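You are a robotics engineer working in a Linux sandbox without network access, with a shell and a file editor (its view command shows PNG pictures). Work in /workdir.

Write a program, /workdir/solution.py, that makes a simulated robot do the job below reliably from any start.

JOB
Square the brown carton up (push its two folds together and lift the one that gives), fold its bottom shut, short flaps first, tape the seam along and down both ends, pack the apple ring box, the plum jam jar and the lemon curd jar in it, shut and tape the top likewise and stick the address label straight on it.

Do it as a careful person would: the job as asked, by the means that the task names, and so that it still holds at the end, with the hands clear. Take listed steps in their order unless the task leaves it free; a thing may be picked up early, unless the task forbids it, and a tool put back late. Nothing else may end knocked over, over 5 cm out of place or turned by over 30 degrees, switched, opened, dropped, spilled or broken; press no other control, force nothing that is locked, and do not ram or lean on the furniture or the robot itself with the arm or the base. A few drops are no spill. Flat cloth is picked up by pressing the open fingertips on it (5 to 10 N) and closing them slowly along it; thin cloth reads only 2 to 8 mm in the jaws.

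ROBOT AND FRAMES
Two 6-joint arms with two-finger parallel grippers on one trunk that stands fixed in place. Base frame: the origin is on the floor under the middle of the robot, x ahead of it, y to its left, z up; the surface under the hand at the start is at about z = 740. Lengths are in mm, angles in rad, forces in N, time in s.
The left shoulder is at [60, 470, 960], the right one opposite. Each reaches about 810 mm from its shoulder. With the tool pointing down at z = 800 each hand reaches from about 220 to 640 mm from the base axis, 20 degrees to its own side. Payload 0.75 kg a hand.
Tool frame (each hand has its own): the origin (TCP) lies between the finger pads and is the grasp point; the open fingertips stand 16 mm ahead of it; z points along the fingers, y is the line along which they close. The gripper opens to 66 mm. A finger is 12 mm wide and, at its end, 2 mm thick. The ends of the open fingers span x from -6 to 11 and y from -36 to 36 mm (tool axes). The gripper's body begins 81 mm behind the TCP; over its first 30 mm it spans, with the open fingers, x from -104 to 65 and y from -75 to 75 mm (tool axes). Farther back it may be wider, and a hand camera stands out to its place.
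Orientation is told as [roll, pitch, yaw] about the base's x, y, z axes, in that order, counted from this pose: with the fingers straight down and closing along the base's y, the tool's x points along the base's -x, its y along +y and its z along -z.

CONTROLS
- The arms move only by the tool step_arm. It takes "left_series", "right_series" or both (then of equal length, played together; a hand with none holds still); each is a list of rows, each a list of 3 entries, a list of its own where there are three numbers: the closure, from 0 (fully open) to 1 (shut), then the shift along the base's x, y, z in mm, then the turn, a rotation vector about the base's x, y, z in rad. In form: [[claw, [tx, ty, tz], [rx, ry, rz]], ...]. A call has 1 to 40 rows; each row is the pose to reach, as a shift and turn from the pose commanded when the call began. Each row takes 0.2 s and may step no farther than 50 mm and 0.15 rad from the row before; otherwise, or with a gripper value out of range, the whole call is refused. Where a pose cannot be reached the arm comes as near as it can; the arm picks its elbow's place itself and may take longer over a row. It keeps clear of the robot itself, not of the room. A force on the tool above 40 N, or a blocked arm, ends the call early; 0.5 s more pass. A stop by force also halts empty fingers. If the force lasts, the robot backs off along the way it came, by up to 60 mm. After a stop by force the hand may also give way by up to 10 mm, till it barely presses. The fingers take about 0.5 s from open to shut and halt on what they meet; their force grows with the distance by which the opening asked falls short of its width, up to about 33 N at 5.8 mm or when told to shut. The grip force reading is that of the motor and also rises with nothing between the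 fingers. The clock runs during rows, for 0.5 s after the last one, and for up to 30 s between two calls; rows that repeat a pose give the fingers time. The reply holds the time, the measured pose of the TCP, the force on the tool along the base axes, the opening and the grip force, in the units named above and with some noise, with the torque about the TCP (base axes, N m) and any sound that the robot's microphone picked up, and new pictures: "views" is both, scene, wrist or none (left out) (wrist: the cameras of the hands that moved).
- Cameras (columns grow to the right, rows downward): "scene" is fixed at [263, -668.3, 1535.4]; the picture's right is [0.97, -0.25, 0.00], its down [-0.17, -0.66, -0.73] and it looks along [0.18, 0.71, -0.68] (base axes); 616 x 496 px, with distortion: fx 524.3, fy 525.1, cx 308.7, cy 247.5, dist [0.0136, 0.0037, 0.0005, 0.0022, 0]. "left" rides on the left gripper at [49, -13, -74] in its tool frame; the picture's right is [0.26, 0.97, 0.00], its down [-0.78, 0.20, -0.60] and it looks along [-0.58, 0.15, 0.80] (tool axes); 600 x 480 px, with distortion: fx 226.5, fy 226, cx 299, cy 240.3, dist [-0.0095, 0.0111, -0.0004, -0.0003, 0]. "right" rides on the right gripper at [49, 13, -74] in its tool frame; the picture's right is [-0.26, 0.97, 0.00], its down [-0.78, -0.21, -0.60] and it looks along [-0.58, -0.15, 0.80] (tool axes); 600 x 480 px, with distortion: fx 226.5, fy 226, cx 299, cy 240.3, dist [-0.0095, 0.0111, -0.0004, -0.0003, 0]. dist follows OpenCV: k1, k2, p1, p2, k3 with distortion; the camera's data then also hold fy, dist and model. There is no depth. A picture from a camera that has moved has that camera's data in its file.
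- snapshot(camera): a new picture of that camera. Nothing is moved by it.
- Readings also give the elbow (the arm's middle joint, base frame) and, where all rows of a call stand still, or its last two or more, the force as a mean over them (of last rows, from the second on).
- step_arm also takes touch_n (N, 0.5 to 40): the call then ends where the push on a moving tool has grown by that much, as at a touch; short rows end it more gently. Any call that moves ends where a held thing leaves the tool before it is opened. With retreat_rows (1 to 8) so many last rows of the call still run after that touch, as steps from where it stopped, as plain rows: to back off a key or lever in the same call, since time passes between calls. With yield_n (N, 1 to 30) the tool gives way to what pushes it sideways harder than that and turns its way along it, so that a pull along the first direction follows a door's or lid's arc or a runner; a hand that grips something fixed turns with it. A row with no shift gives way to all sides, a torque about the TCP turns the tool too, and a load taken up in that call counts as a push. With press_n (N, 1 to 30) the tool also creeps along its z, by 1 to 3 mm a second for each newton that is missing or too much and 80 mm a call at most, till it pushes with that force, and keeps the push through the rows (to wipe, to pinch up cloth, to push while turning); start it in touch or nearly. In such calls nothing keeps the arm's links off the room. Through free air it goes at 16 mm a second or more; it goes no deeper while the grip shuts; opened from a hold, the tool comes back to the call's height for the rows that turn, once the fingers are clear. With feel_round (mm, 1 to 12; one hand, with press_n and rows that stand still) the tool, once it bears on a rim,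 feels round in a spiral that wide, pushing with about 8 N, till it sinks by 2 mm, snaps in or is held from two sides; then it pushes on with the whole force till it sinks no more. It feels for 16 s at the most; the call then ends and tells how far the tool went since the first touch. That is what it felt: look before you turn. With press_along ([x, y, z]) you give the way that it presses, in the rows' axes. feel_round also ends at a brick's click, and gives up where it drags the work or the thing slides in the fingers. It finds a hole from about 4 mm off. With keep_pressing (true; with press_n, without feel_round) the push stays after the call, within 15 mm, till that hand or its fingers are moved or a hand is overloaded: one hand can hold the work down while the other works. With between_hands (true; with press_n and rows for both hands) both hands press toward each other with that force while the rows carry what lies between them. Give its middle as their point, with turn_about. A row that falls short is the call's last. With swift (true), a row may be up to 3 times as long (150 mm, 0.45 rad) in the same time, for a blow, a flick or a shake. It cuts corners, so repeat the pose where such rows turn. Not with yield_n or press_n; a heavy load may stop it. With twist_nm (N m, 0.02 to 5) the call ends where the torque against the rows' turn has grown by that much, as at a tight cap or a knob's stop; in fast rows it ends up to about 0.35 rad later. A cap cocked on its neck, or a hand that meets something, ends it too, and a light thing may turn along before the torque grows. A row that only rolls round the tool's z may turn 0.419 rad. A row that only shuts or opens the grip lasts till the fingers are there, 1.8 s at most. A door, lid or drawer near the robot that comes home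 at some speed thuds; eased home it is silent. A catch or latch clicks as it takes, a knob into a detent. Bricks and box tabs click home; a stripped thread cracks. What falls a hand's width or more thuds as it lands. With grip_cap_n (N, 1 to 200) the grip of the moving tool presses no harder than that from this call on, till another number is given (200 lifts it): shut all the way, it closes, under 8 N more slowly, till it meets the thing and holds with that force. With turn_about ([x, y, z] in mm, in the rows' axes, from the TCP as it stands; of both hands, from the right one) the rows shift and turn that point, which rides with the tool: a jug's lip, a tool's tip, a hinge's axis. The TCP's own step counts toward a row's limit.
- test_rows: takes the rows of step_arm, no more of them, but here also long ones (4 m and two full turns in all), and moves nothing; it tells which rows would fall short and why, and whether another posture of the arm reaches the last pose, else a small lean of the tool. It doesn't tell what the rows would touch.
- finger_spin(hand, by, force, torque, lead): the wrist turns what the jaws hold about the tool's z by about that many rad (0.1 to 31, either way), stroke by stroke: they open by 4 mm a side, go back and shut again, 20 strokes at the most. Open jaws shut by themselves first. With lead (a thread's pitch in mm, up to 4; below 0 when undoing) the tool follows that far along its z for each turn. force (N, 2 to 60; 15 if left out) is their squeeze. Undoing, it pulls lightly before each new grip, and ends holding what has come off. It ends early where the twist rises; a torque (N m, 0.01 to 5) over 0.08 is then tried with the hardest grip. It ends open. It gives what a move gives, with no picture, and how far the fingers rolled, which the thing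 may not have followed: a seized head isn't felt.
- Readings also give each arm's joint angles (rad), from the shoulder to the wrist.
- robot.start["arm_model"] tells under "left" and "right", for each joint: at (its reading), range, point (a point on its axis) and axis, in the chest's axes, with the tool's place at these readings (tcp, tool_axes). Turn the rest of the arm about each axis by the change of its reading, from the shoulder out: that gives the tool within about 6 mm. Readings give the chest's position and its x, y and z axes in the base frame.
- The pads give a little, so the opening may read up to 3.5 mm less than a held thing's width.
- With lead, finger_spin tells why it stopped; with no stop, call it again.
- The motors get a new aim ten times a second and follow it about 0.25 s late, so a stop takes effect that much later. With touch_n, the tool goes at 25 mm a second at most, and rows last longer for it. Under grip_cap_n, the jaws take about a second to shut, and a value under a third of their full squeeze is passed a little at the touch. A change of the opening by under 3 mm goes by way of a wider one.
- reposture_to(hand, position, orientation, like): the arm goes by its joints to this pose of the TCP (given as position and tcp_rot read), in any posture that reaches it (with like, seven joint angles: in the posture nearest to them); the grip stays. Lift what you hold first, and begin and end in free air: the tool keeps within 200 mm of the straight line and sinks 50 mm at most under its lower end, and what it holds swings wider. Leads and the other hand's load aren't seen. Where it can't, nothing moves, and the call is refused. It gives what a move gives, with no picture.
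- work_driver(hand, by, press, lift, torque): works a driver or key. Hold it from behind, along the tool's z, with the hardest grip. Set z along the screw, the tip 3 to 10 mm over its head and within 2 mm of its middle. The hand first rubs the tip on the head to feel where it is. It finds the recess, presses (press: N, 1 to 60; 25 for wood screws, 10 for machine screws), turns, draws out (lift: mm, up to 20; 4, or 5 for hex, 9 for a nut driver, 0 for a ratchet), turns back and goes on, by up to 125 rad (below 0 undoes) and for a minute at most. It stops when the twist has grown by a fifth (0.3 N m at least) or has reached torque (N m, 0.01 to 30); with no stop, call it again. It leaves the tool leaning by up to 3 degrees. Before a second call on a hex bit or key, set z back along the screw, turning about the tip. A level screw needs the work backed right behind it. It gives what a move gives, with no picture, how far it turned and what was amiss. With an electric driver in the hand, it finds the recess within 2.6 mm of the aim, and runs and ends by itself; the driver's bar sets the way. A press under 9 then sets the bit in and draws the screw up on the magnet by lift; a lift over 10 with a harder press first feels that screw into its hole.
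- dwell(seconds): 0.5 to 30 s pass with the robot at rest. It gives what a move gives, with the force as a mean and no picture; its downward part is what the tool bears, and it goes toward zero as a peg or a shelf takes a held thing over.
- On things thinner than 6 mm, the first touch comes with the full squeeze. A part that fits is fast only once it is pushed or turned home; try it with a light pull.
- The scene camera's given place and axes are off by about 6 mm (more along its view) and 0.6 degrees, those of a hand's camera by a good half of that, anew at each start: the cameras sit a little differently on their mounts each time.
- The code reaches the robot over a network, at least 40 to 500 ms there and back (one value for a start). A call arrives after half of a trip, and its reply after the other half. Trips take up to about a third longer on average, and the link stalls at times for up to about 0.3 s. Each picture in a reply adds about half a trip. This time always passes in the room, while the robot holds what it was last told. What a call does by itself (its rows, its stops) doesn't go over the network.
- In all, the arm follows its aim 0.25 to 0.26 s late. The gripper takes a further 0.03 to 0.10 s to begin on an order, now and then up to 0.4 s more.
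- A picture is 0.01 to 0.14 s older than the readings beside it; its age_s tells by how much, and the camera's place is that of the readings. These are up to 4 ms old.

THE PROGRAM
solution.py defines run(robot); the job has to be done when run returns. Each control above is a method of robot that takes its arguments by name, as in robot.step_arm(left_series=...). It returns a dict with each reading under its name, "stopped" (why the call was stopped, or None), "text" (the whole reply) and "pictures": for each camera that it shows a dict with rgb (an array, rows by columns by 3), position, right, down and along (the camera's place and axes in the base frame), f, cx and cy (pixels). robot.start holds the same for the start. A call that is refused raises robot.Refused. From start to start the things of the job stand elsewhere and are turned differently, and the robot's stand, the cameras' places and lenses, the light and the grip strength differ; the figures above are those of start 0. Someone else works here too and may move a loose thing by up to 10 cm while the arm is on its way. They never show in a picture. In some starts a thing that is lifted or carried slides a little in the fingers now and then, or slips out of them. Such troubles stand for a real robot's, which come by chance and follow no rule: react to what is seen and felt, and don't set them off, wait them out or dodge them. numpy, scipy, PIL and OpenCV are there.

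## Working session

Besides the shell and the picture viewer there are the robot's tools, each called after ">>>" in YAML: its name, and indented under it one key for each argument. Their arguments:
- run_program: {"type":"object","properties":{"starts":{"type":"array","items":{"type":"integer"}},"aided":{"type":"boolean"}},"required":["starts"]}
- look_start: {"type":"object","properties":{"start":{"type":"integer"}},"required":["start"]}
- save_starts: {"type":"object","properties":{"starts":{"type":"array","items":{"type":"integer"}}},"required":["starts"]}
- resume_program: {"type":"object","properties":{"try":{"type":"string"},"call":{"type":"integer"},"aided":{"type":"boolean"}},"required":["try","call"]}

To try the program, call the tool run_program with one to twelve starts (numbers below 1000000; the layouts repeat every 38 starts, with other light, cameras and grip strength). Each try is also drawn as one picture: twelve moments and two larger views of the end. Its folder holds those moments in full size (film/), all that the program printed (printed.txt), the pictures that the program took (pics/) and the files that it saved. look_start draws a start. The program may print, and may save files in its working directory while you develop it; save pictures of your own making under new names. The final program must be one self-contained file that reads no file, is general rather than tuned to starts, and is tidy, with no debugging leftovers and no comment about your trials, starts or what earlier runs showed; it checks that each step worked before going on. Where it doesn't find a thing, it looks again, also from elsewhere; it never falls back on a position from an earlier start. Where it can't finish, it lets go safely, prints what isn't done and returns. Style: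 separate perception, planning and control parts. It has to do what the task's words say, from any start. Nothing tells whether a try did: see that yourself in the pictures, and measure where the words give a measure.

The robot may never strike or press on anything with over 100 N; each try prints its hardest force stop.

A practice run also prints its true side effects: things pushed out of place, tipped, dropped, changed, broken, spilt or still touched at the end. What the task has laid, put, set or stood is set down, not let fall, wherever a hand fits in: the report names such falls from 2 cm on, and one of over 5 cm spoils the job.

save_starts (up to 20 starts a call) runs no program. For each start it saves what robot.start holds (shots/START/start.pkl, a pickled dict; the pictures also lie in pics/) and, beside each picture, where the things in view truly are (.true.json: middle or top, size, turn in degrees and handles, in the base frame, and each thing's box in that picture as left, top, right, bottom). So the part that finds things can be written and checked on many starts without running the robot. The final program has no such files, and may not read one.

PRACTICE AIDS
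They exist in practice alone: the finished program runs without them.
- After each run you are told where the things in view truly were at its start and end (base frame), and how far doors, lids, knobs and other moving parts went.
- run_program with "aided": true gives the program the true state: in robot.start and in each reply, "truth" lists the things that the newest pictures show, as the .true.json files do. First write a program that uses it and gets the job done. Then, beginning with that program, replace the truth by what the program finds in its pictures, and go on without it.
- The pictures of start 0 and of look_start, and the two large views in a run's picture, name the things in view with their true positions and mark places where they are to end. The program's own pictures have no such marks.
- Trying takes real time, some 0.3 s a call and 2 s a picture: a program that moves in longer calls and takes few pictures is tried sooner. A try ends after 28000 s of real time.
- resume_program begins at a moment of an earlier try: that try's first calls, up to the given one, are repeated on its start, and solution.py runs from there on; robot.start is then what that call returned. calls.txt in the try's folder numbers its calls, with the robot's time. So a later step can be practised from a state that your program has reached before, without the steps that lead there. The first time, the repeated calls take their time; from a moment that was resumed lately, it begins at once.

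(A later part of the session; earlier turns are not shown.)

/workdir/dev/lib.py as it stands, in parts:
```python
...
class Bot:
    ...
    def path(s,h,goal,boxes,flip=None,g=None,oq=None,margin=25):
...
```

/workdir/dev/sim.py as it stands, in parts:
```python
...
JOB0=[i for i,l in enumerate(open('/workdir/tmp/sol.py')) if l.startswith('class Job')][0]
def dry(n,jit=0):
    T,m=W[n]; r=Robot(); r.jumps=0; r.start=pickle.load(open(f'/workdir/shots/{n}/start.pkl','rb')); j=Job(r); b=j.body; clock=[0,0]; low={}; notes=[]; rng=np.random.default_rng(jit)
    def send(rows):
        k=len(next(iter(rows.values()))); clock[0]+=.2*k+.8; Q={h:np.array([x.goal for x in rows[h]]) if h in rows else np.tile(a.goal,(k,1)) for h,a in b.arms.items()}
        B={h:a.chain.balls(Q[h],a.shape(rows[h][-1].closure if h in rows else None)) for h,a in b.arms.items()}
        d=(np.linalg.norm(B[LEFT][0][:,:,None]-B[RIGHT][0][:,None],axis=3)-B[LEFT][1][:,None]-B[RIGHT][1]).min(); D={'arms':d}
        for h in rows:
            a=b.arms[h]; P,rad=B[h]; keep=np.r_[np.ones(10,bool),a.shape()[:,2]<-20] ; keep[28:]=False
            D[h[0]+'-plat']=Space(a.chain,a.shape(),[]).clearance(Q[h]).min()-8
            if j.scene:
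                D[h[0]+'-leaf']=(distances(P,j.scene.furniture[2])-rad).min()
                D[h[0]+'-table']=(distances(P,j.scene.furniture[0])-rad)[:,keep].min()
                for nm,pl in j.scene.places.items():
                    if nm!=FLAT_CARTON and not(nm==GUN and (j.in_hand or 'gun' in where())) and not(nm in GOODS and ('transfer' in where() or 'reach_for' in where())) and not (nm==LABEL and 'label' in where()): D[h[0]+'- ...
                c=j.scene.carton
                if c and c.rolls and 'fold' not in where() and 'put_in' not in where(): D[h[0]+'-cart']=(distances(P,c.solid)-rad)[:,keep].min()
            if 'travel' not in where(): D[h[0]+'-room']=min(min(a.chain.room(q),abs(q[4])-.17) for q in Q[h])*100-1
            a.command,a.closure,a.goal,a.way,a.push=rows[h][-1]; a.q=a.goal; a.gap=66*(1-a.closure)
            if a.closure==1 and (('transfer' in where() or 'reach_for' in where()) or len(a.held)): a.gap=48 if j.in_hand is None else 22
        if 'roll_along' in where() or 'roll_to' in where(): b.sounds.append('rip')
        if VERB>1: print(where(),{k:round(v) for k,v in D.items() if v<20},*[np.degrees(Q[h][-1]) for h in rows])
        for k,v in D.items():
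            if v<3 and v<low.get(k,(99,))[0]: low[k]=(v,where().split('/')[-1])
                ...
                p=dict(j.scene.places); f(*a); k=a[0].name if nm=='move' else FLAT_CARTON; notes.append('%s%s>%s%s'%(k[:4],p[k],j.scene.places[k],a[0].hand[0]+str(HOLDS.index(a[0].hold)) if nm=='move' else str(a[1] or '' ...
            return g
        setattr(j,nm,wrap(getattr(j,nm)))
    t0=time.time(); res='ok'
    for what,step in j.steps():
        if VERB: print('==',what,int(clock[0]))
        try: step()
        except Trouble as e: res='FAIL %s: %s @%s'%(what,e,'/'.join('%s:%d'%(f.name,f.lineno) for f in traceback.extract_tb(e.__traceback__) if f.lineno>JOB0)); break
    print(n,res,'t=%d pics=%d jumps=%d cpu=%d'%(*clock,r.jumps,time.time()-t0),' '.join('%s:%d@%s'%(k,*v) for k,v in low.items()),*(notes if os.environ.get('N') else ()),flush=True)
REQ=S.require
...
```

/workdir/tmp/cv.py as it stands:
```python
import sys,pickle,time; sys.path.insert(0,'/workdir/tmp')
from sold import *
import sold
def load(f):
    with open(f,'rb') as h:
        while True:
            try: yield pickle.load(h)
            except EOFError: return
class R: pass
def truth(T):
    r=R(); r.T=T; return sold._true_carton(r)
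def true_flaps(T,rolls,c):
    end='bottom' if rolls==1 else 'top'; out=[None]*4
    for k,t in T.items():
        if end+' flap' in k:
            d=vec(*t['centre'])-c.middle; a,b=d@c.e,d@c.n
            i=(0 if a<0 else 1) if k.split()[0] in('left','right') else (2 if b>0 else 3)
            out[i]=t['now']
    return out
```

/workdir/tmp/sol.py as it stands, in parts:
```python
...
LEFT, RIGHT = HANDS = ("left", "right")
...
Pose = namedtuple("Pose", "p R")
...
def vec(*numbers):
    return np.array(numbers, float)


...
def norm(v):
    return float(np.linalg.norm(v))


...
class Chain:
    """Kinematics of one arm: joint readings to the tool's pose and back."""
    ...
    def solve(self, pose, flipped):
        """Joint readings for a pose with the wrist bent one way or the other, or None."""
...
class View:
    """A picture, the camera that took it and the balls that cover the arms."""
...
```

View /workdir/tmp/g.png

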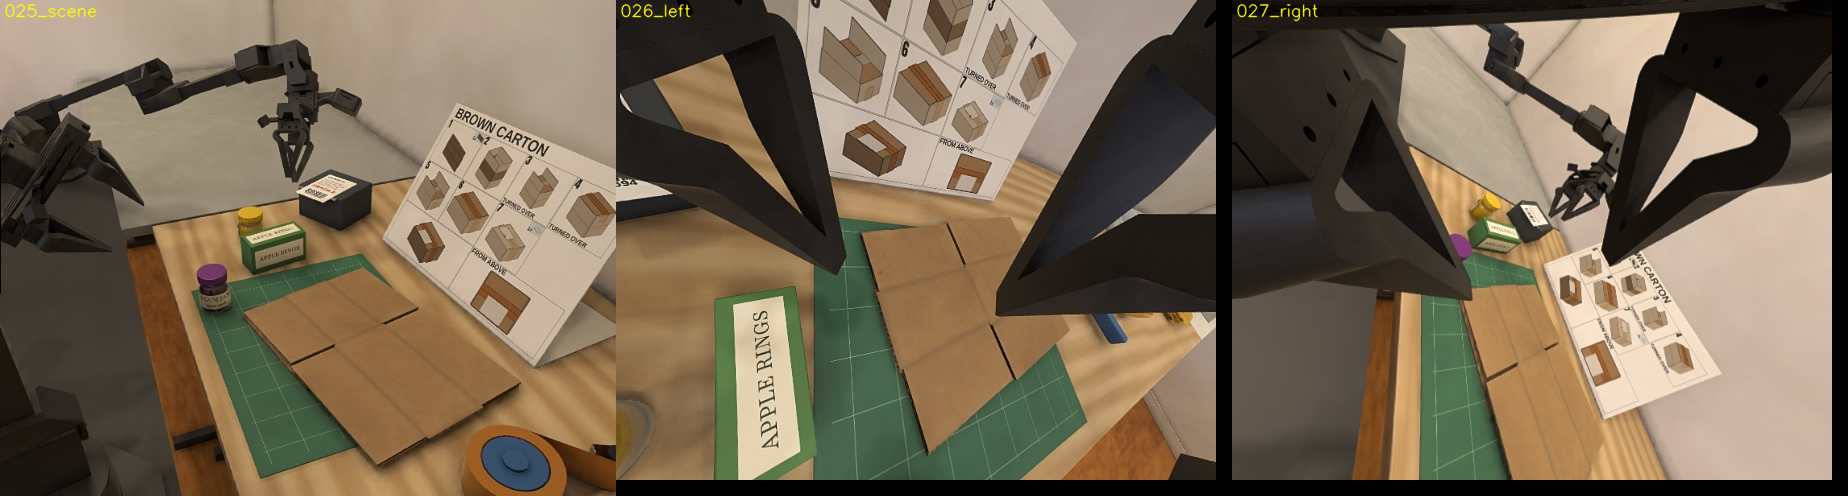

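```bash
cd /workdir; cat runs/072_start55/pics/026_left.json | head -c 600; echo; python3 - <<'E'
import sys,json; sys.path.insert(0,'/workdir/tmp')
from sol import *
import inspect; print(inspect.getsource(View.__init__)); print(inspect.getsource(camera_mount) if 'camera_mount' in globals() else '')
E
sed -n 1,100p src/0_geometry.py
```

```text
{"position": [444.4, 55.4, 1022.1], "right": [0.0986, 0.8022, -0.5889], "down": [0.9114, 0.1648, 0.3771], "along": [0.3995, -0.5738, -0.7148], "f": 226.5, "cx": 299.0, "cy": 240.3, "fy": 226.0, "dist": [-0.0095, 0.0111, -0.0004, -0.0003, 0], "model": "radial", "age_s": 0.034}
    def __init__(self, name, picture, blockers, arm=None):
        self.name, self.rgb, self.blockers = name, np.asarray(picture["rgb"]), blockers
        self.K = np.array([[picture["f"], 0, picture["cx"]],
                           [0, picture.get("fy", picture["f"]), picture["cy"]], [0, 0, 1]])
        self.distortion = np.array(picture.get("dist", np.zeros(5)), float)
        u, _, vt = np.linalg.svd(np.column_stack([picture[k] for k in ("right", "down", "along")]))
        self.p, self.R = self.given = Pose(np.array(picture["position"], float), u @ vt)
        if arm:
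            p, R = arm.read_pose
            self.q, self.given = arm.q, Pose((self.p - p) @ R, R.T @ self.R)


"""Erect a carton, tape its bottom, pack it, tape its top and label it.

Parts: geometry, perception (what is where), planning (poses and routes),
control (talking to the robot) and the job's steps.  Lengths are in mm,
forces in N and angles in degrees, except joint angles, which are in rad.
"""
import itertools
import re
from collections import namedtuple
from contextlib import suppress

import cv2
import numpy as np
from scipy.ndimage import map_coordinates
from scipy.optimize import least_squares
from scipy.spatial.transform import Rotation


class Trouble(Exception):
    """A step did not work."""


class Unreachable(Trouble):
    """The arm cannot get there."""


class Stopped(Trouble):
    """The robot ended a move early."""


class Slipped(Trouble):
    """What a hand should hold is not in it."""


# =============================================================================
# Geometry
# =============================================================================

LEFT, RIGHT = HANDS = ("left", "right")
X, Y, Z = np.eye(3)
ZERO = np.zeros(3)
FLAT = X + Y
DOWN = np.diag([-1.0, 1.0, -1.0])
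FINGERTIP = np.array([2.75, 0.0, 16.0])    # middle of the fingers' ends, tool frame
TABLE, MAT = 740.0, 742.0

Pose = namedtuple("Pose", "p R")
Box = namedtuple("Box", "centre half R")


def vec(*numbers):
    return np.array(numbers, float)


def unit(v):
    return np.asarray(v, float) / np.linalg.norm(v)


def unit_rows(v):
    return v / (np.linalg.norm(v, axis=-1, keepdims=True) + 1e-9)


def norm(v):
    return float(np.linalg.norm(v))


def sin(degrees):
    return np.sin(np.radians(degrees))


def cos(degrees):
    return np.cos(np.radians(degrees))


def spin(vector):
    """Matrix of a rotation vector."""
    return cv2.Rodrigues(np.asarray(vector, float).reshape(3, 1).copy())[0]


def spin_of(R):
    """Rotation vector of a matrix."""
    return Rotation.from_matrix(R).as_rotvec()


def turn(axis, degrees):
    return spin(axis * np.radians(degrees))


def heading(degrees):
    return vec(cos(degrees), sin(degrees), 0)


def azimuth(v):
    return float(np.degrees(np.arctan2(v[1], v[0])))


def wrapped(degrees, period=360):
    return (degrees + period / 2) % period - period / 2
```

```bash
cd /workdir; python3 - <<'E'
import sys,json; sys.path.insert(0,'/workdir/tmp')
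from sol import *
np.set_printoptions(precision=1,suppress=True)
d=json.load(open('runs/072_start55/pics/026_left.json'))
Rc=np.column_stack([d['right'],d['down'],d['along']]); M=np.array([[.26,.97,0],[-.78,.2,-.6],[-.58,.15,.8]]).T
u,_,vt=np.linalg.svd(Rc@M.T); R=u@vt; p=vec(*d['position'])-R@vec(49,-13,-74)
c=Chain(LEFT); print(p, norm(p-R[:,2]*200-c.shoulder)); q=c.solve(Pose(p,R),False); print(q is not None and np.degrees(q))
E
sed -i "s|            if 'travel' not in where(): D\[h\[0\]+'-room'\]|            bend=np.degrees(Q[h][:,2].min())-11.3; w=where().split('/'); kk=h[0]+':'+(w[-2] if 'travel' in w[-1] else w[-1]).split(':')[0]; BEND[kk]=min(BEND.get(kk,999),bend)\n&|; s|^def dry(n,jit=0):|BEND={}\ndef dry(n,jit=0):\n    BEND.clear()|; s|^    print(n,res,'t=%d|    if os.environ.get('B'): return print(n,res,' '.join('%s=%d'%kv for kv in BEND.items() if kv[1]<32),flush=True)\n&|" dev/sim.py; (B=1 python3 dev/sim.py 0 2 4 6 8 15 23 > tmp/s1.txt & B=1 python3 dev/sim.py 1 3 5 7 14 12 30 > tmp/s2.txt; wait); cat tmp/s1.txt tmp/s2.txt
```

```text
[476.9   3.4 956.6] 603.0644650097895
[37.5 58.1 22.5 35.5 88.3 15.4]
0 ok l:clamp=31 l:leave_walls=31 r:carry=22 r:tour=31
2 ok l:clamp=31 l:leave_walls=31 r:reach_for=17 r:transfer=22 r:carry=18 l:reach_for=23 l:transfer=27 l:carry=16 r:tour=31
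4 ok l:clamp=31 l:leave_walls=31 r:reach_for=27 r:transfer=31 r:carry=26 r:tour=31
6 ok l:rest=27 l:reach_for=22 l:transfer=26 l:carry=14 l:set_down=27 l:move=22 l:clamp=31 l:leave_walls=31 r:reach_for=29 r:carry=28 r:tour=31
8 ok l:clamp=31 l:leave_walls=31 r:carry=29 r:tour=31
15 ok l:clamp=31 l:leave_walls=31 r:carry=19 r:tour=31
23 ok r:rest=30 r:reach_for=28 r:carry=21 r:set_down=27 r:move=25 l:clamp=24 l:leave_walls=27 l:hand_over=29 r:run_tape=19 l:reach_for=23 l:transfer=27 l:carry=28 r:tour=31
1 ok l:clamp=31 l:leave_walls=31 r:reach_for=29 r:carry=28 r:tour=31
3 ok l:clamp=31 l:leave_walls=31 r:carry=29 r:tour=31
5 ok l:clamp=31 l:leave_walls=31 r:reach_for=27 r:transfer=31 r:carry=26 r:tour=31
7 ok l:clamp=31 l:leave_walls=31 r:tour=31
14 ok l:clamp=31 l:leave_walls=31 r:reach_for=29 r:carry=28 r:tour=31
12 ok l:clamp=31 l:leave_walls=31 r:carry=20 r:tour=31
30 ok l:clamp=31 l:leave_walls=31 r:carry=29 r:tour=31
```

```bash
cd /workdir; W=190 tmp/L 072_start62 '== 5' | grep -v '~' | grep -v roll_along | grep -v roll_to | cut -c1-190 | tail -32
```

```text
 #201 reach_for_:2259 l[331 -128 925] m[2 1 -3] F[0 1 21] g66 r[426 -451 823] m[-1 2 -1] F[3 1 -4] g46
 find #204 tape gun [456 -434 -4] err [-3.2  0.8  0.1] true [459 -435 -4 769 0]
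 #205 reach_for_:2256 l[331 -128 925] m[2 2 -3] F[-2 2 21] g66 r[425 -448 787] m[0 0 0] F[2 1 1] g46
 find #207 tape gun [456 -435 -3] err [-3.1  0.5  0.6] true [459 -435 -4 769 0]
 #208 take_gun:2266 l[331 -128 925] m[2 2 -3] F[0 0 20] g66 r[424 -449 752] m[1 1 1] F[-2 0 3] g46
 #209 settle:1426 l[331 -128 925] m[2 2 -3] F[0 -0 20] g66 r[425 -448 752] m[-0 0 0] F[-1 -1 -1] g46
 #210 take_gun:2268 l[331 -128 925] m[2 2 -3] F[0 1 21] g66 r[426 -448 752] m[-1 -0 -0] F[0 -1 -0] g22
 #211 take_gun:2270 l[331 -128 925] m[2 2 -3] F[-0 1 21] g66 r[425 -447 776] m[0 -2 1] F[3 1 -10] g22
 in hand #212 (array([-0.9, -1.2,  0.9]), array([ 0.1, -5.2, -0.3])) centre [5 -0 -2] roller w -2.0
 #213 take_gun:2274 l[331 -128 925] m[2 2 -3] F[0 1 21] g66 r[424 -447 820] m[1 -2 3] F[1 1 -9] g22
 < take_gun True [368 -140 871 -20 90] bb=90 fb=90 lb=90 rb=90 bt=2
 > run_tape #213 t=500
 in hand #216 (array([ 0.7,  0.6, -0.7]), array([-0.4,  0.1, -0.1])) centre [-1 9 -2] roller w -2.9
 carton #219 24 [361 -138 -20 -3] moved [-2 -2 1] err [-7.3  1.6  0.4] share 0.69 n 123 (1, S, O) bb=90 fb=90 lb=90 rb=90 bt=2
 #220 run_tape:2355 l[331 -128 925] m[2 2 -3] F[0 0 21] g66 r[528 -178 1031] m[1 1 6] F[8 3 -3] g22
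 in hand #230 (array([ 1.9, -0.2,  1.5]), array([ 0.4,  0. , -0. ])) centre [-0 9 -2] roller w -1.3
 > step_aside #237 t=550
 #238 step_aside:2343 l[326 -127 952] m[6 1 1] F[0 -2 -2] g66 r[433 -144 1106] m[1 1 -6] F[5 3 6] g22
 #239 step_aside:2345 l[373 -76 954] m[-0 -0 2] F[-0 -0 -0] g0 r[432 -143 1106] m[1 0 -7] F[3 2 6] g22
 #240 step_aside:2346 l[373 -78 926] m[0 1 -5] F[-1 1 17] g0 r[432 -143 1106] m[2 1 -6] F[3 1 4] g22
 < step_aside  [368 -138 871 -20 90] bb=90 fb=90 lb=90 rb=90 bt=2
 in hand #260 (array([-0.2,  0.1, -0. ]), array([-0.2,  1. ,  0.4])) centre [5 3 -2] roller w -2.1
 txt #267 heard: snap
 #269 run_tape:2382 l[373 -78 926] m[-0 2 -6] F[-0 1 18] g0 r[137 -34 1113] m[-1 -0 1] F[0 1 -6] g24
 seam_is_taped #271 True
 #272 run_tape:2386 l[372 -15 991] m[1 -1 -1] F[4 -4 -1] g0 r[137 -34 1114] m[-1 -0 -0] F[-0 2 -7] g24
 < run_tape True [368 -139 871 -20 90] bb=90 fb=90 lb=90 rb=90 bt=2
 > put_gun_back #272 t=620
 in hand #273 (array([3.1, 4.8, 1.8]), array([-3.7,  0.7,  6.4])) centre [3 5 -2] roller w -1.2
 in hand #275 (array([-3.3, -2.6,  1.4]), array([-1. , -2.1, -4.8])) centre [5 0 -2] roller w -3.1
 #275 put_gun_ba:2304 l[372 -15 992] m[1 -1 -2] F[2 -2 -2] g0 r[421 -451 817] m[0 -2 3] F[1 1 -1] g23
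FAIL the right hand cannot get to [ 411. -449.  806.] tape:2234/put_gun_back:2304/go:1399/go:2592/go:1484
```

```bash
cd /workdir; W=190 tmp/L 072_start70 '== 5' | grep -v '~' | grep -v roll_along | grep -v roll_to | sed 's/l\[[^]]*\] m\[[^]]*\] F\[[^]]*\] g[0-9]* //; s/\[3[0-9 -]*871.*//' | cut -c1-170 | tail -90
```

```text
== 5 tape the bottom #305 t=585 real=1345
> tape #305 t=585
 > take_gun #305 t=585
 find #308 tape gun [482 -521 5] err [ 3.6  1.2 -0.8] true [478 -522 6 769 0]
 #309 reach_for_:2256 r[454 -538 786] m[-0 -1 1] F[-2 1 3] g45
 find #311 tape gun [479 -513 -9] err [  1.1   9.2 -14.6] true [478 -522 6 769 0]
 #312 reach_for_:2259 r[454 -540 823] m[-1 0 -0] F[2 -1 -4] g45
 find #316 tape gun [479 -511 -12] err [  1.1  11.5 -17.5] true [478 -522 6 769 0]
 #317 reach_for_:2256 r[446 -522 788] m[1 1 -1] F[-3 1 8] g45
 find #319 tape gun [482 -522 7] err [4.2 0.4 0.7] true [478 -522 6 769 0]
 #320 reach_for_:2259 r[447 -519 822] m[-0 -2 1] F[0 -1 -4] g45
 find #324 tape gun [480 -513 -8] err [  1.9   8.6 -13.6] true [478 -522 6 769 0]
 find #327 tape gun [480 -511 -12] err [  1.7  11.2 -17.6] true [478 -522 6 769 0]
 find #331 tape gun [480 -511 -11] err [  1.8  11.3 -17.2] true [478 -522 6 769 0]
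 #332 reach_for_:2256 r[445 -522 788] m[3 1 -1] F[-5 1 6] g46
 find #334 tape gun [480 -512 -10] err [  0.9  10.3 -16.1] true [479 -522 6 769 0]
 txt #335 stops so far: 1, the hardest at 40 N | stopped in row 6 (right hand): the force on the tool passed its limit at 40 N (the readings are from after the stop); the
 txt #336 stops so far: 1, the hardest at 40 N
 #336 take_gun:2266 r[472 -525 788] m[0 0 0] F[1 -0 2] g46
 txt #337 stops so far: 1, the hardest at 40 N
 #337 take_gun:2268 r[472 -526 788] m[-0 1 -0] F[1 0 1] g0
 txt #338 stops so far: 1, the hardest at 40 N
 #338 take_gun:2270 r[470 -526 814] m[2 1 -26] F[2 -1 -5] g0
 txt #339 stops so far: 1, the hardest at 40 N
 #339 tape:2239 r[471 -526 787] m[1 1 1] F[-2 0 4] g46
 txt #340 stops so far: 1, the hardest at 40 N
 #340 tape:2240 r[469 -526 836] m[3 1 2] F[4 -1 -4] g46
 find #342 tape gun [500 -523 -5] err [3.3 0.2 0.5] true [497 -523 -6 769 0]
 > take_gun #342 t=668
 txt #343 stops so far: 1, the hardest at 40 N
 txt #344 stops so far: 1, the hardest at 40 N
 txt #345 stops so far: 1, the hardest at 40 N
 find #347 tape gun [500 -524 -5] err [ 3.5 -0.7  0.9] true [497 -523 -6 769 0]
 txt #348 stops so far: 1, the hardest at 40 N
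 #348 reach_for_:2256 r[471 -537 789] m[-2 1 -1] F[-2 0 2] g46
 find #350 tape gun [500 -513 -23] err [  2.8  10.3 -16.8] true [497 -523 -6 769 0]
 txt #351 stops so far: 1, the hardest at 40 N
 #351 reach_for_:2259 r[468 -537 824] m[2 1 -2] F[3 -0 -4] g46
 txt #352 stops so far: 1, the hardest at 40 N
 txt #353 stops so far: 1, the hardest at 40 N
 find #355 tape gun [499 -516 -16] err [  2.4   6.8 -10.1] true [497 -523 -6 769 0]
 txt #356 stops so far: 1, the hardest at 40 N
 #356 reach_for_:2256 r[466 -523 789] m[1 -0 -2] F[1 0 2] g46
 find #358 tape gun [500 -523 -5] err [ 3.5 -0.4  1.2] true [497 -523 -6 769 0]
 txt #359 stops so far: 1, the hardest at 40 N
 #359 reach_for_:2259 r[466 -523 821] m[0 -0 1] F[1 -1 -5] g46
 txt #360 stops so far: 1, the hardest at 40 N
 txt #361 stops so far: 1, the hardest at 40 N
 find #363 tape gun [500 -524 -5] err [ 3.4 -0.5  0.9] true [497 -523 -6 769 0]
 txt #364 stops so far: 1, the hardest at 40 N
 #364 reach_for_:2256 r[469 -539 787] m[1 3 0] F[-1 -0 2] g46
 find #366 tape gun [500 -516 -17] err [  2.7   7.  -11.5] true [497 -523 -6 769 0]
 txt #367 stops so far: 1, the hardest at 40 N
 #367 reach_for_:2259 r[470 -536 824] m[-1 -1 -2] F[2 -1 -5] g46
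 txt #368 stops so far: 1, the hardest at 40 N
 txt #369 stops so far: 1, the hardest at 40 N
 find #371 tape gun [500 -523 -6] err [3.4 0.5 0.5] true [497 -523 -6 769 0]
 txt #372 stops so far: 1, the hardest at 40 N
 txt #373 stops so far: 1, the hardest at 40 N
 find #375 tape gun [500 -524 -5] err [ 3.2 -0.5  0.9] true [497 -523 -6 769 0]
 txt #376 stops so far: 1, the hardest at 40 N
 #376 reach_for_:2256 r[471 -537 787] m[-2 1 -0] F[-2 2 2] g46
 find #378 tape gun [500 -516 -17] err [  2.9   6.7 -11. ] true [497 -523 -6 769 0]
 txt #379 stops so far: 1, the hardest at 40 N
 #379 reach_for_:2259 r[470 -537 824] m[-1 0 -2] F[3 -1 -4] g46
FAIL the tape gun does not stay in its place tape:2232/take_gun:2264/reach_for_gun:2260
```

```bash
cd /workdir; cat src/2_things.py
```

```text
# =============================================================================
# Perception: things
# =============================================================================

Fit = namedtuple("Fit", "x share count")    # with the share and the count of edge points found
Kind = namedtuple("Kind", "size top yaws patches lines")


def outline(*corners, spacing=6):
    return np.vstack([dotted(corners[i - 1], corners[i], spacing) for i in range(len(corners))])


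def rectangle(x0, x1, y0, y1, z, spacing=6):
    return outline((x0, y0, z), (x1, y0, z), (x1, y1, z), (x0, y1, z), spacing=spacing)


def circle(x, y, z, radius, spacing=4):
    angles = np.linspace(0, 360, int(2 * np.pi * radius / spacing), endpoint=False)
    return np.array([[*(vec(x, y, z) + radius * heading(a)), *heading(a + 90)] for a in angles])


def tints(view):
    """How well each pixel has each of the colours by which things are told apart."""
    def ramp(value, none, full):
        return np.clip((value - none) / (full - none), 0, 1)

    rgb = cv2.GaussianBlur(view.rgb, (3, 3), 0).astype(np.float32)
    light = rgb.sum(axis=2)
    r, g, b = np.moveaxis(rgb, 2, 0) / (light + 10)
    light /= np.percentile(light[::8, ::8], 85)
    glaring_yellow = ramp(rgb[..., 1], 215, 235) * ramp(g - b, 0.07, 0.12) * ramp(g - b - 3 * (r - g), 0, 0.06)
    return {"green": ramp(g - r, 0.01, 0.06) * ramp(g - b, 0, 0.03),
            "purple": ramp(np.minimum(r, b) - g, 0.02, 0.08),
            "yellow": np.maximum(ramp(g - b, 0.17, 0.24) * ramp(2 * g - b - r, 0.04, 0.1), glaring_yellow)
            * ramp(r - g, -0.03, -0.005),
            "blue": ramp(b - r, 0.04, 0.12),
            "pale": ramp(light, 0.55, 0.8) * ramp(r - b, 0.15, 0.09),
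            "dark": ramp(light, 0.6, 0.45) * ramp(r - b, 0.15, 0.09) * ramp(g - r, 0.09, 0.05)}


def jar(colour):
    return Kind((54, 54, 70), 810, [0], [(colour, 1.3, 0, 0, 34, 34), (colour, -0.8, 0, 0, 80, 80)],
                circle(0, 0, 810, 24.3, 3))


APPLES, JAM, CURD = GOODS = ("apple ring box", "plum jam jar", "lemon curd jar")
FLAT_CARTON, GUN, LABEL, STUCK_LABEL = "flat carton", "tape gun", "address label", "stuck label"
GUN_HEIGHT = 769.5
ROLLER = vec(139, -50.5, 0)    # the gun's axes: along the handle, away from the roller's side, across
KINDS = {    # patches: colour, weight, middle and size on the thing's top
    JAM: jar("purple"),
    CURD: jar("yellow"),
    APPLES: Kind((115, 50, 62), 802, range(-90, 90, 6),
                 [("pale", 0.5, 0, 0, 98, 26), ("green", -0.3, 0, 0, 98, 26),
                  ("green", 0.3, 0, 21, 112, 7), ("green", 0.3, 0, -21, 112, 7)],
                 np.vstack([rectangle(-57, 57, -24.5, 24.5, 802), rectangle(-52, 52, -15.5, 15.5, 802)])),
    LABEL: Kind((114, 76, 75), 815, range(-66, 67, 6),
                [("pale", 0.5, 0, 0, 110, 72), ("dark", 0.2, 70, 0, 18, 100),
                 ("dark", 0.15, 26, 49, 100, 14), ("dark", 0.15, 26, -49, 100, 14)],
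                rectangle(-57, 57, -38, 38, 815, 4)),
    STUCK_LABEL: Kind((114, 76, 0), 843, range(-90, 90, 6),
                      [("pale", 1.5, 0, 0, 110, 72), ("pale", -0.9, 0, 0, 134, 96)], rectangle(-57, 57, -38, 38, 843, 4)),
    GUN: Kind((307, 125, 58), 792, range(-180, 180, 6),
              [("blue", 0.5, 34, 10, 50, 50), ("blue", 0.5, -90, -16, 116, 16)],
              np.vstack([circle(34, 10, 793.7, 53.6), circle(34, 10, 793.7, 36.2), circle(139, -50.5, 794.8, 12),
                         rectangle(-154.4, -26, -26.4, -5.6, 783.1, 4)])),
    FLAT_CARTON: Kind((370, 256, 13), 752, range(-138, -41, 3), [],
                      np.vstack([dotted((x0, y0 * side, z), (x1, y1 * side, z)) for side in (1, -1)
                                 for x0, y0, x1, y1, z in (
                                     (-187, 0, -187, 44, 751), (187, 0, 187, 48, 754),
                                     (-183, 50, -183, 124, 751), (183, 52, 183, 128, 755),
                                     (-183, 124, -28, 124, 753), (-22, 128, 183, 128, 755),
                                     (-27.5, 50, -27.5, 124, 754), (-22.5, 52, -22.5, 128, 755))])),
}


def from_above(views, z, middle, half, grain):
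    """The tints on a level square, as a mean over the views, and the points that they belong to."""
    steps = np.arange(-half, half + 1, grain)
    points = level(middle, z) + steps[:, None, None] * X + steps[None, :, None] * Y
    sums, weights = {}, 0
    for view in views:
        uv = np.float32(view.project(points))
        weight = view.sees(points) * (view.K[0, 0] / np.linalg.norm(points - view.p, axis=2)
                                      * np.clip(unit_rows(view.p - points)[..., 2], 0, 1) ** 2)
        weights = weights + weight
        for name, image in tints(view).items():
            sums[name] = sums.get(name, 0) + weight * cv2.remap(image, uv, None, cv2.INTER_LINEAR)
    return {name: total / (weights + 0.01) for name, total in sums.items()}, weights > 0, points


def best_match(layers, patches, yaws, points):
    """Place (x, y, yaw) and score of the best match of coloured patches to a view from above."""
    grain = points[1, 0, 0] - points[0, 0, 0]
    reach = max(np.hypot(abs(x) + length / 2, abs(y) + width / 2) for _, _, x, y, length, width in patches)
    steps = np.arange(-int(reach / grain), int(reach / grain) + 1) * grain
    best = (None, -1)
    for yaw in yaws:
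        u, v = (steps[:, None] * d[0] + steps[None, :] * d[1] for d in (heading(yaw), heading(yaw + 90)))
        score = 0
        for colour, weight, x, y, length, width in patches:
            kernel = (np.clip((length / 2 - abs(u - x)) / grain + 0.5, 0, 1)
                      * np.clip((width / 2 - abs(v - y)) / grain + 0.5, 0, 1))
            score = score + cv2.filter2D(layers[colour], -1, kernel * weight / kernel.sum(),
                                         borderType=cv2.BORDER_CONSTANT)
        at = np.unravel_index(score.argmax(), score.shape)
        best = max(best, (np.r_[points[at][:2], yaw], score[at]), key=lambda option: option[1])
    return best


def shades(rgb):
    """Colours on a scale on which a change of hue counts more than one of light."""
    logs = np.log(np.float32(rgb) + 12)
    light = logs.mean(axis=-1, keepdims=True)
    return 2 * logs - 1.3 * light


def slide(views, lines, panels, x, span, yaw_span):
    """The place (x, y, yaw) near x at which a model's edges lie best on the pictures' edges."""
    steps = np.linspace(-span, span, 21)
    turns = np.linspace(-yaw_span, yaw_span, 11) if yaw_span else [0]
    shifts = (steps[:, None, None] * X + steps[None, :, None] * Y).reshape(-1, 1, 3)
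    pivot, scores = level(x, 0), np.zeros((len(turns), len(shifts)))
    for view in views:
        shown = lines[view.sees(lines[:, :3], panels)]
        if len(shown) < 5:
            continue
        shown = shown[::1 + len(shown) // 200]
        along = view.project(shown[:, :3] + shown[:, 3:]) - view.project(shown[:, :3])
        slant = np.round(np.arctan2(along[:, 1], along[:, 0]) / np.radians(30)).astype(int) % 6
        image = cv2.GaussianBlur(shades(view.rgb), (0, 0), 1)
        dv, du = np.gradient(image, axis=(0, 1))
        blur = max(1, span / 14 * view.K[0, 0] / np.median(np.linalg.norm(shown[:, :3] - view.p, axis=1)))
        maps = []
        for a in range(0, 180, 30):
            edge = (np.linalg.norm(dv * cos(a) - du * sin(a), axis=2)
                    - np.linalg.norm(du * cos(a) + dv * sin(a), axis=2))
            edge = np.sqrt(np.clip(edge / 0.08, 0, 1))
            maps.append(np.pad(cv2.GaussianBlur(edge, (0, 0), blur)[1:-1, 1:-1], 1))
        for score, yaw in zip(scores, turns):
            uv = view.project(pivot + (shown[:, :3] - pivot) @ turn(Z, yaw).T + shifts)
            uv = np.clip(np.round(uv), 0, np.array(view.rgb.shape[1::-1]) - 1).astype(int)
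            score += np.array(maps)[slant, uv[..., 1], uv[..., 0]].sum(axis=1)
    i, j = np.unravel_index(scores.argmax(), scores.shape)
    return x + np.r_[shifts[j, 0, :2], turns[i], np.zeros(len(x) - 3)] if scores.any() else x


def edge_marks(view, lines, panels, reach):
    """Which of a model's edge points are in view and show as edges, with their pixels and normals."""
    offsets = np.arange(-reach - 1.5, reach + 1.6, 0.5)
    uv, across, colours, seen = view.profiles(lines[:, :3], lines[:, 3:], offsets)
    seen &= view.sees(lines[:, :3], panels)
    colours, offsets = shades(colours), offsets[2:-2]
    step = np.linalg.norm(colours[:, 4:] - colours[:, :-4], axis=2)
    shift, height = peaks(step * (1 - 0.3 * (offsets / offsets[-1]) ** 2), offsets)
    found = seen & (height > 0.06)
    return seen, found, (uv + shift[:, None] * across)[found], across[found]


def fit(views, model, start, doubt, reaches=(4, 2.5, 1.5)):
    """Fit a model, which gives edges and hiding panels for its parameters, to the pictures."""
    def misses(x):
        points = model(x)[0][:, :3]
        return np.concatenate([((view.project(points[found]) - uv) * across).sum(axis=1) / noise
                               for view, noise, (_, found, uv, across) in zip(views, noises, marks)])

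    x = start = np.asarray(start, float)
    noises = [0.5 + 0.5 * view.K[0, 0] / norm(model(x)[0][:, :3].mean(axis=0) - view.p) for view in views]
    for reach in reaches:
        marks = [edge_marks(view, *model(x), reach * noise) for view, noise in zip(views, noises)]
        x = start + doubt * least_squares(lambda d: np.r_[softened(misses(start + d * doubt) * 5 / reach), d],
                                          (x - start) / doubt, max_nfev=6).x
    count = int((np.abs(misses(x)) < 1).sum())
    return Fit(x, count / max(1, sum(seen.sum() for seen, *_ in marks)), count)


def find(views, name, middle, half, mat):
    """Place (x, y, yaw) of a thing that rests within half of a middle, or None."""
    def model(x):
        return placed(kind.lines, level(x, 0), turn(Z, x[2])), ()

    kind = KINDS[name]
    layers, seen, points = from_above(views, kind.top, middle, half + max(kind.size) / 2, 3 + half // 150)
    patches = kind.patches
    if name == FLAT_CARTON:
        on_mat = (np.abs(points - mat)[..., :2] < MAT_HALF - 8).all(axis=2)
        layers["cover"] = seen * (on_mat * (1 - layers["green"]) - layers["green"])
        patches = [("cover", 1, 0, 0, 370, 254)]
    x, score = best_match(layers, patches, kind.yaws, points)
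    if score < 0.45:
        return None
    x = slide(views, *model(x), x, 12, 5 * (len(kind.yaws) > 1))
    found = fit(views, model, x, vec(10, 10, 5))
    return found.x if found.share > 0.4 and found.count > 20 else None


NEAR_FLAP, FAR_FLAP, LEFT_FLAP, RIGHT_FLAP = range(4)
OPEN, SHUT = (0,) * 4, (90,) * 4


class Carton(namedtuple("Carton", "x y yaw skew rolls bottom top")):
    """The opened carton after some quarter rolls: 0 lying, 1 bottom up, 2 lying, 3 upright.

    For each end it holds the angles by which the four flaps are folded in (None: not known).
    """

    LONG, SHORT, FLAP = 107.0, 81.5, 80.0    # from the middle to the walls; a flap's length

    @property
    def e(self):
        return heading(self.yaw)

    @property
    def n(self):
        return heading(self.yaw + 90)

    @property
    def middle(self):
        return vec(self.x, self.y, (850, 870.5, 850, 792)[self.rolls])

    @property
    def rim(self):
        """The middle between the creases of the upper long flaps."""
        return self.middle + Z * 48

    @property
    def upper(self):
        return self.bottom if self.rolls == 1 else self.top

    def is_under(self, point):
        return abs((point - self.middle) @ self.e) < self.LONG and abs((point - self.middle) @ self.n) < self.SHORT

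    def with_flaps(self, angles):
        """The carton with some of its upper flaps at other angles."""
        upper = tuple(angles.get(flap, angle) for flap, angle in enumerate(self.upper))
        return self._replace(**{"bottom" if self.rolls == 1 else "top": upper})

    @property
    def solid(self):
        lines = self.with_flaps({flap: 0 for flap in range(4) if self.upper[flap] is None}).model()[0]
        local = (lines[:, :3] - self.middle) @ turn(Z, self.yaw)
        low, high = local.min(axis=0), local.max(axis=0)
        return box(self.middle + turn(Z, self.yaw) @ (low + high) / 2, high - low + 4, self.yaw)

    def sides(self):
        """For each wall: the ways along it and outward, its half length, its distance, its creases' height."""
        R = turn(Z, self.yaw) @ turn(Y, 90 * (self.rolls - 1))
        long, short = (X, heading(90 + self.skew)) if self.rolls % 2 else (heading(self.skew), Y)
        long, short = R @ long * (-1 if self.rolls == 3 else 1), R @ short
        return ([(short, long * side, self.SHORT, self.LONG, R[:, 2] * 44) for side in (-1, 1)]
                + [(long, short * side, self.LONG, self.SHORT, R[:, 2] * 48) for side in (1, -1)])

    def flap(self, which, end, angle):
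        """Free edges and panel of a flap at the bottom (1) or top (-1) end."""
        along, out, half, away, crease = self.sides()[which]
        up, edge = unit(crease) * end, along * (half - 4.3)
        hinge = self.middle + out * away + crease * end
        way, face = up * cos(angle) - out * sin(angle), out * cos(angle) + up * sin(angle)
        lines = [dotted(*(hinge + face * 1.5 + edge * k + way * reach for reach in (3, self.FLAP))) for k in (1, -1)]
        lines.append(dotted(*(hinge + face * 0.5 + edge * k + way * self.FLAP for k in (1, -1))))
        return np.vstack(lines), [hinge - edge, edge * 2, way * self.FLAP]

    def model(self):
        """Edges, and panels that hide edges."""
        lines, panels, sides = [], [], self.sides()
        for which, (along, out, half, away, crease) in enumerate(sides):
            up, face = unit(crease), self.middle + out * away
            corner = face + out * 1.5 + along * (half + 1) * np.sign(np.cross(along, out) @ up)
            lines.append(dotted(corner - up * 44, corner + up * 44))
            panels.append([face - along * half - crease, along * half * 2, crease * 2])
            for end, flaps in (1, self.bottom), (-1, self.top):
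                if flaps == SHUT:
                    lines.append(dotted(*(face + out * 0.8 + along * (half - 4.3) * k + (crease + up * 2.3) * end
                                          for k in (1, -1))))
                    panels.append([face + crease * end - along * half, along * half * 2, -out * away])
                elif flaps[which] is not None:
                    edges, panel = self.flap(which, end, flaps[which])
                    lines.append(edges)
                    panels.append(panel)
        return np.vstack(lines), np.array(panels)


def find_carton(views, carton, span):
    """The carton near where it is thought to be, and how well it fits the pictures."""
    def model(x):
        return Carton(*x, *carton[4:]).model()

    def from_skew(skew):
        x = np.r_[carton[:3], skew]
        for reach in (span, span / 4) if span > 40 else (span,):
            x = slide(views, *model(x), x, reach, 3 + reach / 4)
        return fit(views, model, x, vec(10, 10, 5, 6), (5, 4, 2.5, 1.5))

    found = from_skew(carton.skew)
    if carton.rolls == 0 and found.share < 0.55:
        found = max([found] + [from_skew(skew) for skew in (3, 13, 20)], key=lambda option: option.share)
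    return Carton(*found.x, *carton[4:]), found


def seam_is_taped(views, carton):
    """False if a stretch of the upper seam is seen to be no more orange than the card beside it."""
    def orange(view, points):
        rgb = np.stack([sample(view.rgb[..., k].astype(float), view.project(points)) for k in range(3)])
        return (rgb[0] - rgb[2]) / (rgb.sum(axis=0) + 10)

    stretches = carton.rim + Z * 2 + np.arange(-90, 91, 15)[:, None, None] * carton.e
    on, beside = (stretches + np.array(aside)[:, None] * carton.n for aside in ((-12, -6, 6, 12), (-50, -42, 42, 50)))
    excess = np.full(len(stretches), -np.inf)
    for view in views:
        seen = view.sees(on).all(axis=1) & view.sees(beside).any(axis=1) & (unit(view.p - carton.rim)[2] > 0.3)
        if seen.any():
            card = np.median(orange(view, beside)[view.sees(beside)])
            excess[seen] = np.maximum(excess, np.median(orange(view, on), axis=1) - card)[seen]
    return bool((excess[np.isfinite(excess)] > 0.035).all())


def gun_outline(eye):
    """The edges of the gun's tape roll and handle that show from a point behind them; gun frame."""
    def arc(z, angles):
        return np.array([[*(middle + Z * z + radius * heading(a)), *heading(a + 90)] for a in angles])

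    middle, radius = vec(34.5, 10, 0), 53.3
    toward, half = azimuth(eye - middle), np.degrees(np.arccos(min(0.9, radius / norm(FLAT * (eye - middle)))))
    flanks = [middle + radius * heading(toward + half * side) for side in (1, -1)]
    return np.vstack([arc(24.6, range(0, 360, 4)),
                      arc(-23.3, toward + np.r_[np.linspace(4, 40, 9) - half, half - np.linspace(4, 25, 6)]),
                      *[dotted(flank + Z * 18, flank - Z * 18, 2) for flank in flanks],
                      *[dotted((-35, y, 12.4), (-115, y, 12.4), 3) for y in (-5.6, -27.1)],
                      dotted((-23.7, -22, 13.6), (-23.7, -10, 13.6), 2)])


def find_gun_in_hand(view, expected):
    """Pose of the gun in the frame of the tool that took the picture, or None."""
    def pose(x):
        R = spin(np.radians(x[3:]))
        return Pose(R @ expected.p + x[:3], R @ expected.R)

    def model(x):
        gun = compose(view.tool, pose(x))
        return placed(gun_outline((view.p - gun.p) @ gun.R), *gun), ()

    def slipped():
        """The places between the fingers at which the most edges show."""
        places = [vec(x, 0, z, 0, droop, 0) for x, z, droop in
                  itertools.product(range(-30, 31, 6), range(-30, 31, 6), range(-24, 25, 8))]
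        yield from sorted(places, key=lambda x: -np.mean(sample(edges, view.project(model(x)[0][:, :3]))))[:10]

    edges = np.linalg.norm(np.gradient(cv2.GaussianBlur(shades(view.rgb), (0, 0), 1), axis=(0, 1)), axis=(0, 3))
    edges = cv2.GaussianBlur(np.minimum(edges, 0.06), (0, 0), 4)
    view.blockers, best = (), Fit(None, 0.7, 0)
    for start in itertools.chain([np.zeros(6)], slipped()):
        found = fit([view], model, start, vec(6, 1.5, 6, 3, 8, 3), (12, 8, 4, 2, 1.5))
        best = found if found.share > best.share and found.count > 70 else best
        if best.share > 0.85:
            break
    return pose(best.x) if best.count else None
```

```bash
cd /workdir; sed -n '/^class View/,$p' src/1_view.py | sed -n '1,135p'; cat tmp/fv.py
```

```text
class View:
    """A picture, the camera that took it and the balls that cover the arms."""

    def __init__(self, name, picture, blockers, arm=None):
        self.name, self.rgb, self.blockers = name, np.asarray(picture["rgb"]), blockers
        self.K = np.array([[picture["f"], 0, picture["cx"]],
                           [0, picture.get("fy", picture["f"]), picture["cy"]], [0, 0, 1]])
        self.distortion = np.array(picture.get("dist", np.zeros(5)), float)
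        u, _, vt = np.linalg.svd(np.column_stack([picture[k] for k in ("right", "down", "along")]))
        self.p, self.R = self.given = Pose(np.array(picture["position"], float), u @ vt)
        if arm:
            p, R = arm.read_pose
            self.q, self.given = arm.q, Pose((self.p - p) @ R, R.T @ self.R)

    def corrected(self, errors):
        """Place the camera, given the errors of its mount and, before them, of its arm."""
        p, R = self.given.p + errors[-6:-3], spin(errors[-3:]) @ self.given.R
        if self.name in HANDS:
            self.tool = Chain(self.name, errors[:6], errors[6:9]).pose(self.q)
            p, R = self.tool.p + self.tool.R @ p, self.tool.R @ R
        self.p, self.R = p, R
        return self

    def project(self, points):
        local = (points - self.p) @ self.R
        depth = np.maximum(local[..., 2], 1e-3)
        x, y = local[..., 0] / depth, local[..., 1] / depth
        r2 = np.minimum(x * x + y * y, 4)
        k1, k2, p1, p2, k3 = self.distortion
        gain = 1 + r2 * (k1 + r2 * (k2 + r2 * k3))
        u = x * gain + 2 * p1 * x * y + p2 * (r2 + 2 * x * x)
        v = y * gain + 2 * p2 * x * y + p1 * (r2 + 2 * y * y)
        return np.stack([self.K[0, 0] * u + self.K[0, 2], self.K[1, 1] * v + self.K[1, 2]], axis=-1)

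    def rays(self, uv):
        """Directions of pixels in the camera's own axes."""
        xy = cv2.undistortPoints(np.array(uv, float).reshape(-1, 1, 2), self.K, self.distortion)[:, 0]
        return np.column_stack([xy, np.ones(len(xy))])

    def on_plane(self, rays, z):
        d = rays @ self.R.T
        return self.p + d * ((z - self.p[2]) / np.minimum(d[:, 2], -1e-3))[:, None]

    def inside(self, uv, border=2):
        return ((uv > border) & (uv < np.array(self.rgb.shape[1::-1]) - 1 - border)).all(axis=-1)

    def greenness(self):
        rgb = self.rgb.astype(np.float32)
        return (rgb[..., 1] - rgb[..., 0]) / (rgb.sum(axis=2) + 10)

    def sees(self, points, panels=()):
        """Which points are in the picture and hidden neither by an arm nor by a panel."""
        sight = points - self.p
        far = np.linalg.norm(sight, axis=-1)
        sight = sight / far[..., None]
        seen = self.inside(self.project(points)) & (far * (sight @ self.R[:, 2]) > 20)
        for *middle, radius in self.blockers:
            to_ball = middle - self.p
            if norm(to_ball) > radius:
                along = sight @ to_ball
                seen &= (along < 0) | (along > far) | (to_ball @ to_ball - along ** 2 > radius ** 2)
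        for corner, side, other in panels:
            normal = np.cross(side, other)
            along = (corner - self.p) @ normal / (sight @ normal + 1e-9)
            at = (self.p - corner + sight * along[..., None]) @ np.linalg.pinv([side, other])
            seen &= (along < 0) | (along > far - 7) | (np.abs(at - 0.5) > 0.49).any(axis=-1)
        return seen

    def profiles(self, points, tangents, offsets):
        """Pixels of points on edges, the edges' normals and the colours along these."""
        uv = self.project(points)
        along = self.project(points + tangents) - uv
        along /= np.linalg.norm(along, axis=1, keepdims=True) + 1e-9
        across = along[:, ::-1] * (1, -1)
        outward = self.project(points + np.cross(tangents, Z)) - uv
        across[(outward * across).sum(axis=1) < 0] *= -1
        grid = uv[:, None] + offsets[:, None] * across[:, None]
        image = self.rgb.astype(np.float32)
        colours = sum(cv2.remap(image, np.float32(grid + k * along[:, None]), None, cv2.INTER_LINEAR)
                      for k in (-1.5, 0, 1.5)) / 3
        seen = self.inside(grid).all(axis=1) & ((points - self.p) @ self.R[:, 2] > 25)
        return uv, across, colours, seen


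def dotted(a, b, spacing=8):
    """Points along a line, each with the line's direction."""
    a, b = np.asarray(a, float), np.asarray(b, float)
    count = max(2, int(norm(b - a) / spacing + 0.01))
    points = a + (np.arange(count)[:, None] + 0.5) / count * (b - a)
    return np.hstack([points, np.tile(unit(b - a), (count, 1))])


def placed(lines, p, R):
    return np.hstack([p + lines[:, :3] @ R.T, lines[:, 3:] @ R.T])


def peaks(scores, offsets):
    """Place and height of each row's highest score; no height where that is at an end."""
    best = scores.argmax(axis=1)
    i, row = np.clip(best, 1, scores.shape[1] - 2), np.arange(len(scores))
    before, at, after = scores[row, i - 1], scores[row, i], scores[row, i + 1]
    shift = np.clip(0.5 * (before - after) / np.minimum(before - 2 * at + after, -1e-6), -0.6, 0.6)
    return offsets[i] + shift * (offsets[1] - offsets[0]), np.where(best == i, at, 0)


MAT_HALF = vec(170, 210)
MAT_CORNERS = [vec(170 * a, 210 * b, MAT - 1) for a, b in ((-1, -1), (1, -1), (1, 1), (-1, 1))]
MAT_BORDER = np.vstack([dotted(MAT_CORNERS[i - 1], MAT_CORNERS[i]) for i in range(4)])
MAT_LINES = np.vstack([MAT_BORDER]
                      + [dotted((-153, y, MAT), (153, y, MAT)) for y in range(-175, 176, 50)]
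                      + [dotted((x, -193, MAT), (x, 193, MAT)) for x in range(-150, 151, 50)])
FINGER_LINES = np.vstack([dotted((a[0], a[1] * side, 16), (b[0], b[1] * side, 16), 1.2) for side in (1, -1)
                          for a, b in (((1, 33), (7.5, 33)), ((8.5, 35.5), (6.8, 42)))])
ARM_DOUBT = np.r_[np.radians([1, 0.6, 0.6, 2.5, 2.5, 2.5]), [3] * 3, [2.5] * 3, np.radians([0.35] * 3)]
SCENE_DOUBT = np.r_[[6] * 3, np.radians([0.6] * 3)]


def green_outline(view):
    """Rays to where green ends on a lighter ground, and the base axis that each edge faces."""
    green = cv2.GaussianBlur(view.greenness(), (0, 0), 1.5)
    mask = cv2.morphologyEx(np.uint8(green > 0.05), cv2.MORPH_OPEN, np.ones((4, 4)))
    uv = np.argwhere(mask > cv2.erode(mask, np.ones((3, 3))))[::3, ::-1].astype(float)
    uv = np.vstack([uv, [[0.0, 0.0]]])
    out = -np.stack([sample(g, uv) for g in np.gradient(green)[::-1]], axis=1)
    out *= 3 / (np.linalg.norm(out, axis=1, keepdims=True) + 1e-9)
    light = view.rgb.mean(axis=2)
    rays = view.rays(uv)
    points = view.on_plane(rays, MAT)
    along = (view.on_plane(view.rays(uv + out[:, ::-1] * (1, -1)), MAT) - points)[:, :2]
    facing = along[:, ::-1] * (1, -1) / (np.linalg.norm(along, axis=1, keepdims=True) + 1e-9)
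    facing *= np.sign(((view.on_plane(view.rays(uv + out), MAT) - points)[:, :2] * facing)
                      .sum(axis=1, keepdims=True))
    good = (view.inside(uv, 5) & (sample(green, uv - out) > 0.06) & (sample(green, uv + out) < -0.02)
            & (sample(light, uv + out) > sample(light, uv - out)) & (np.abs(facing).max(axis=1) > 0.95))
    return rays[good], np.round(facing[good])
from cv import *
def show(views,name,x,t=None,half=110,sc=2):
    out=[]
    for v in views:
        im=v.rgb[...,::-1].copy(); c=v.project(level(x,KINDS[name].top)[None])[0]
        k=np.eye(2,3)*sc; k[:,2]=half*sc-c*sc; im=cv2.warpAffine(im,k,(2*half*sc,2*half*sc),flags=cv2.INTER_CUBIC)
        L=placed(KINDS[name].lines,level(x,0),turn(Z,x[2]))[::2,:3]; seen=v.sees(L)
        for u,s in zip(v.project(L),seen):
            p=u*sc+k[:,2]
            if np.abs(p).max()<9999: cv2.circle(im,(int(p[0]),int(p[1])),1,(0,0,255) if s else (255,255,0),-1)
        out.append(im)
    while len(out)<3: out.append(out[0]*0)
    return np.hstack(out[:3])
def rec(run,n,call,name):
    for r in load(f'/workdir/data/{run}/{n}/views.pkl'):
        if r[0]=='find' and r[1]==call and r[4]==name: return [unpack(v) for v in r[2]],r
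def tp(r,name):
    o=R(); o.T=r[3]; return sold._true_place(o,name)[:3]
```

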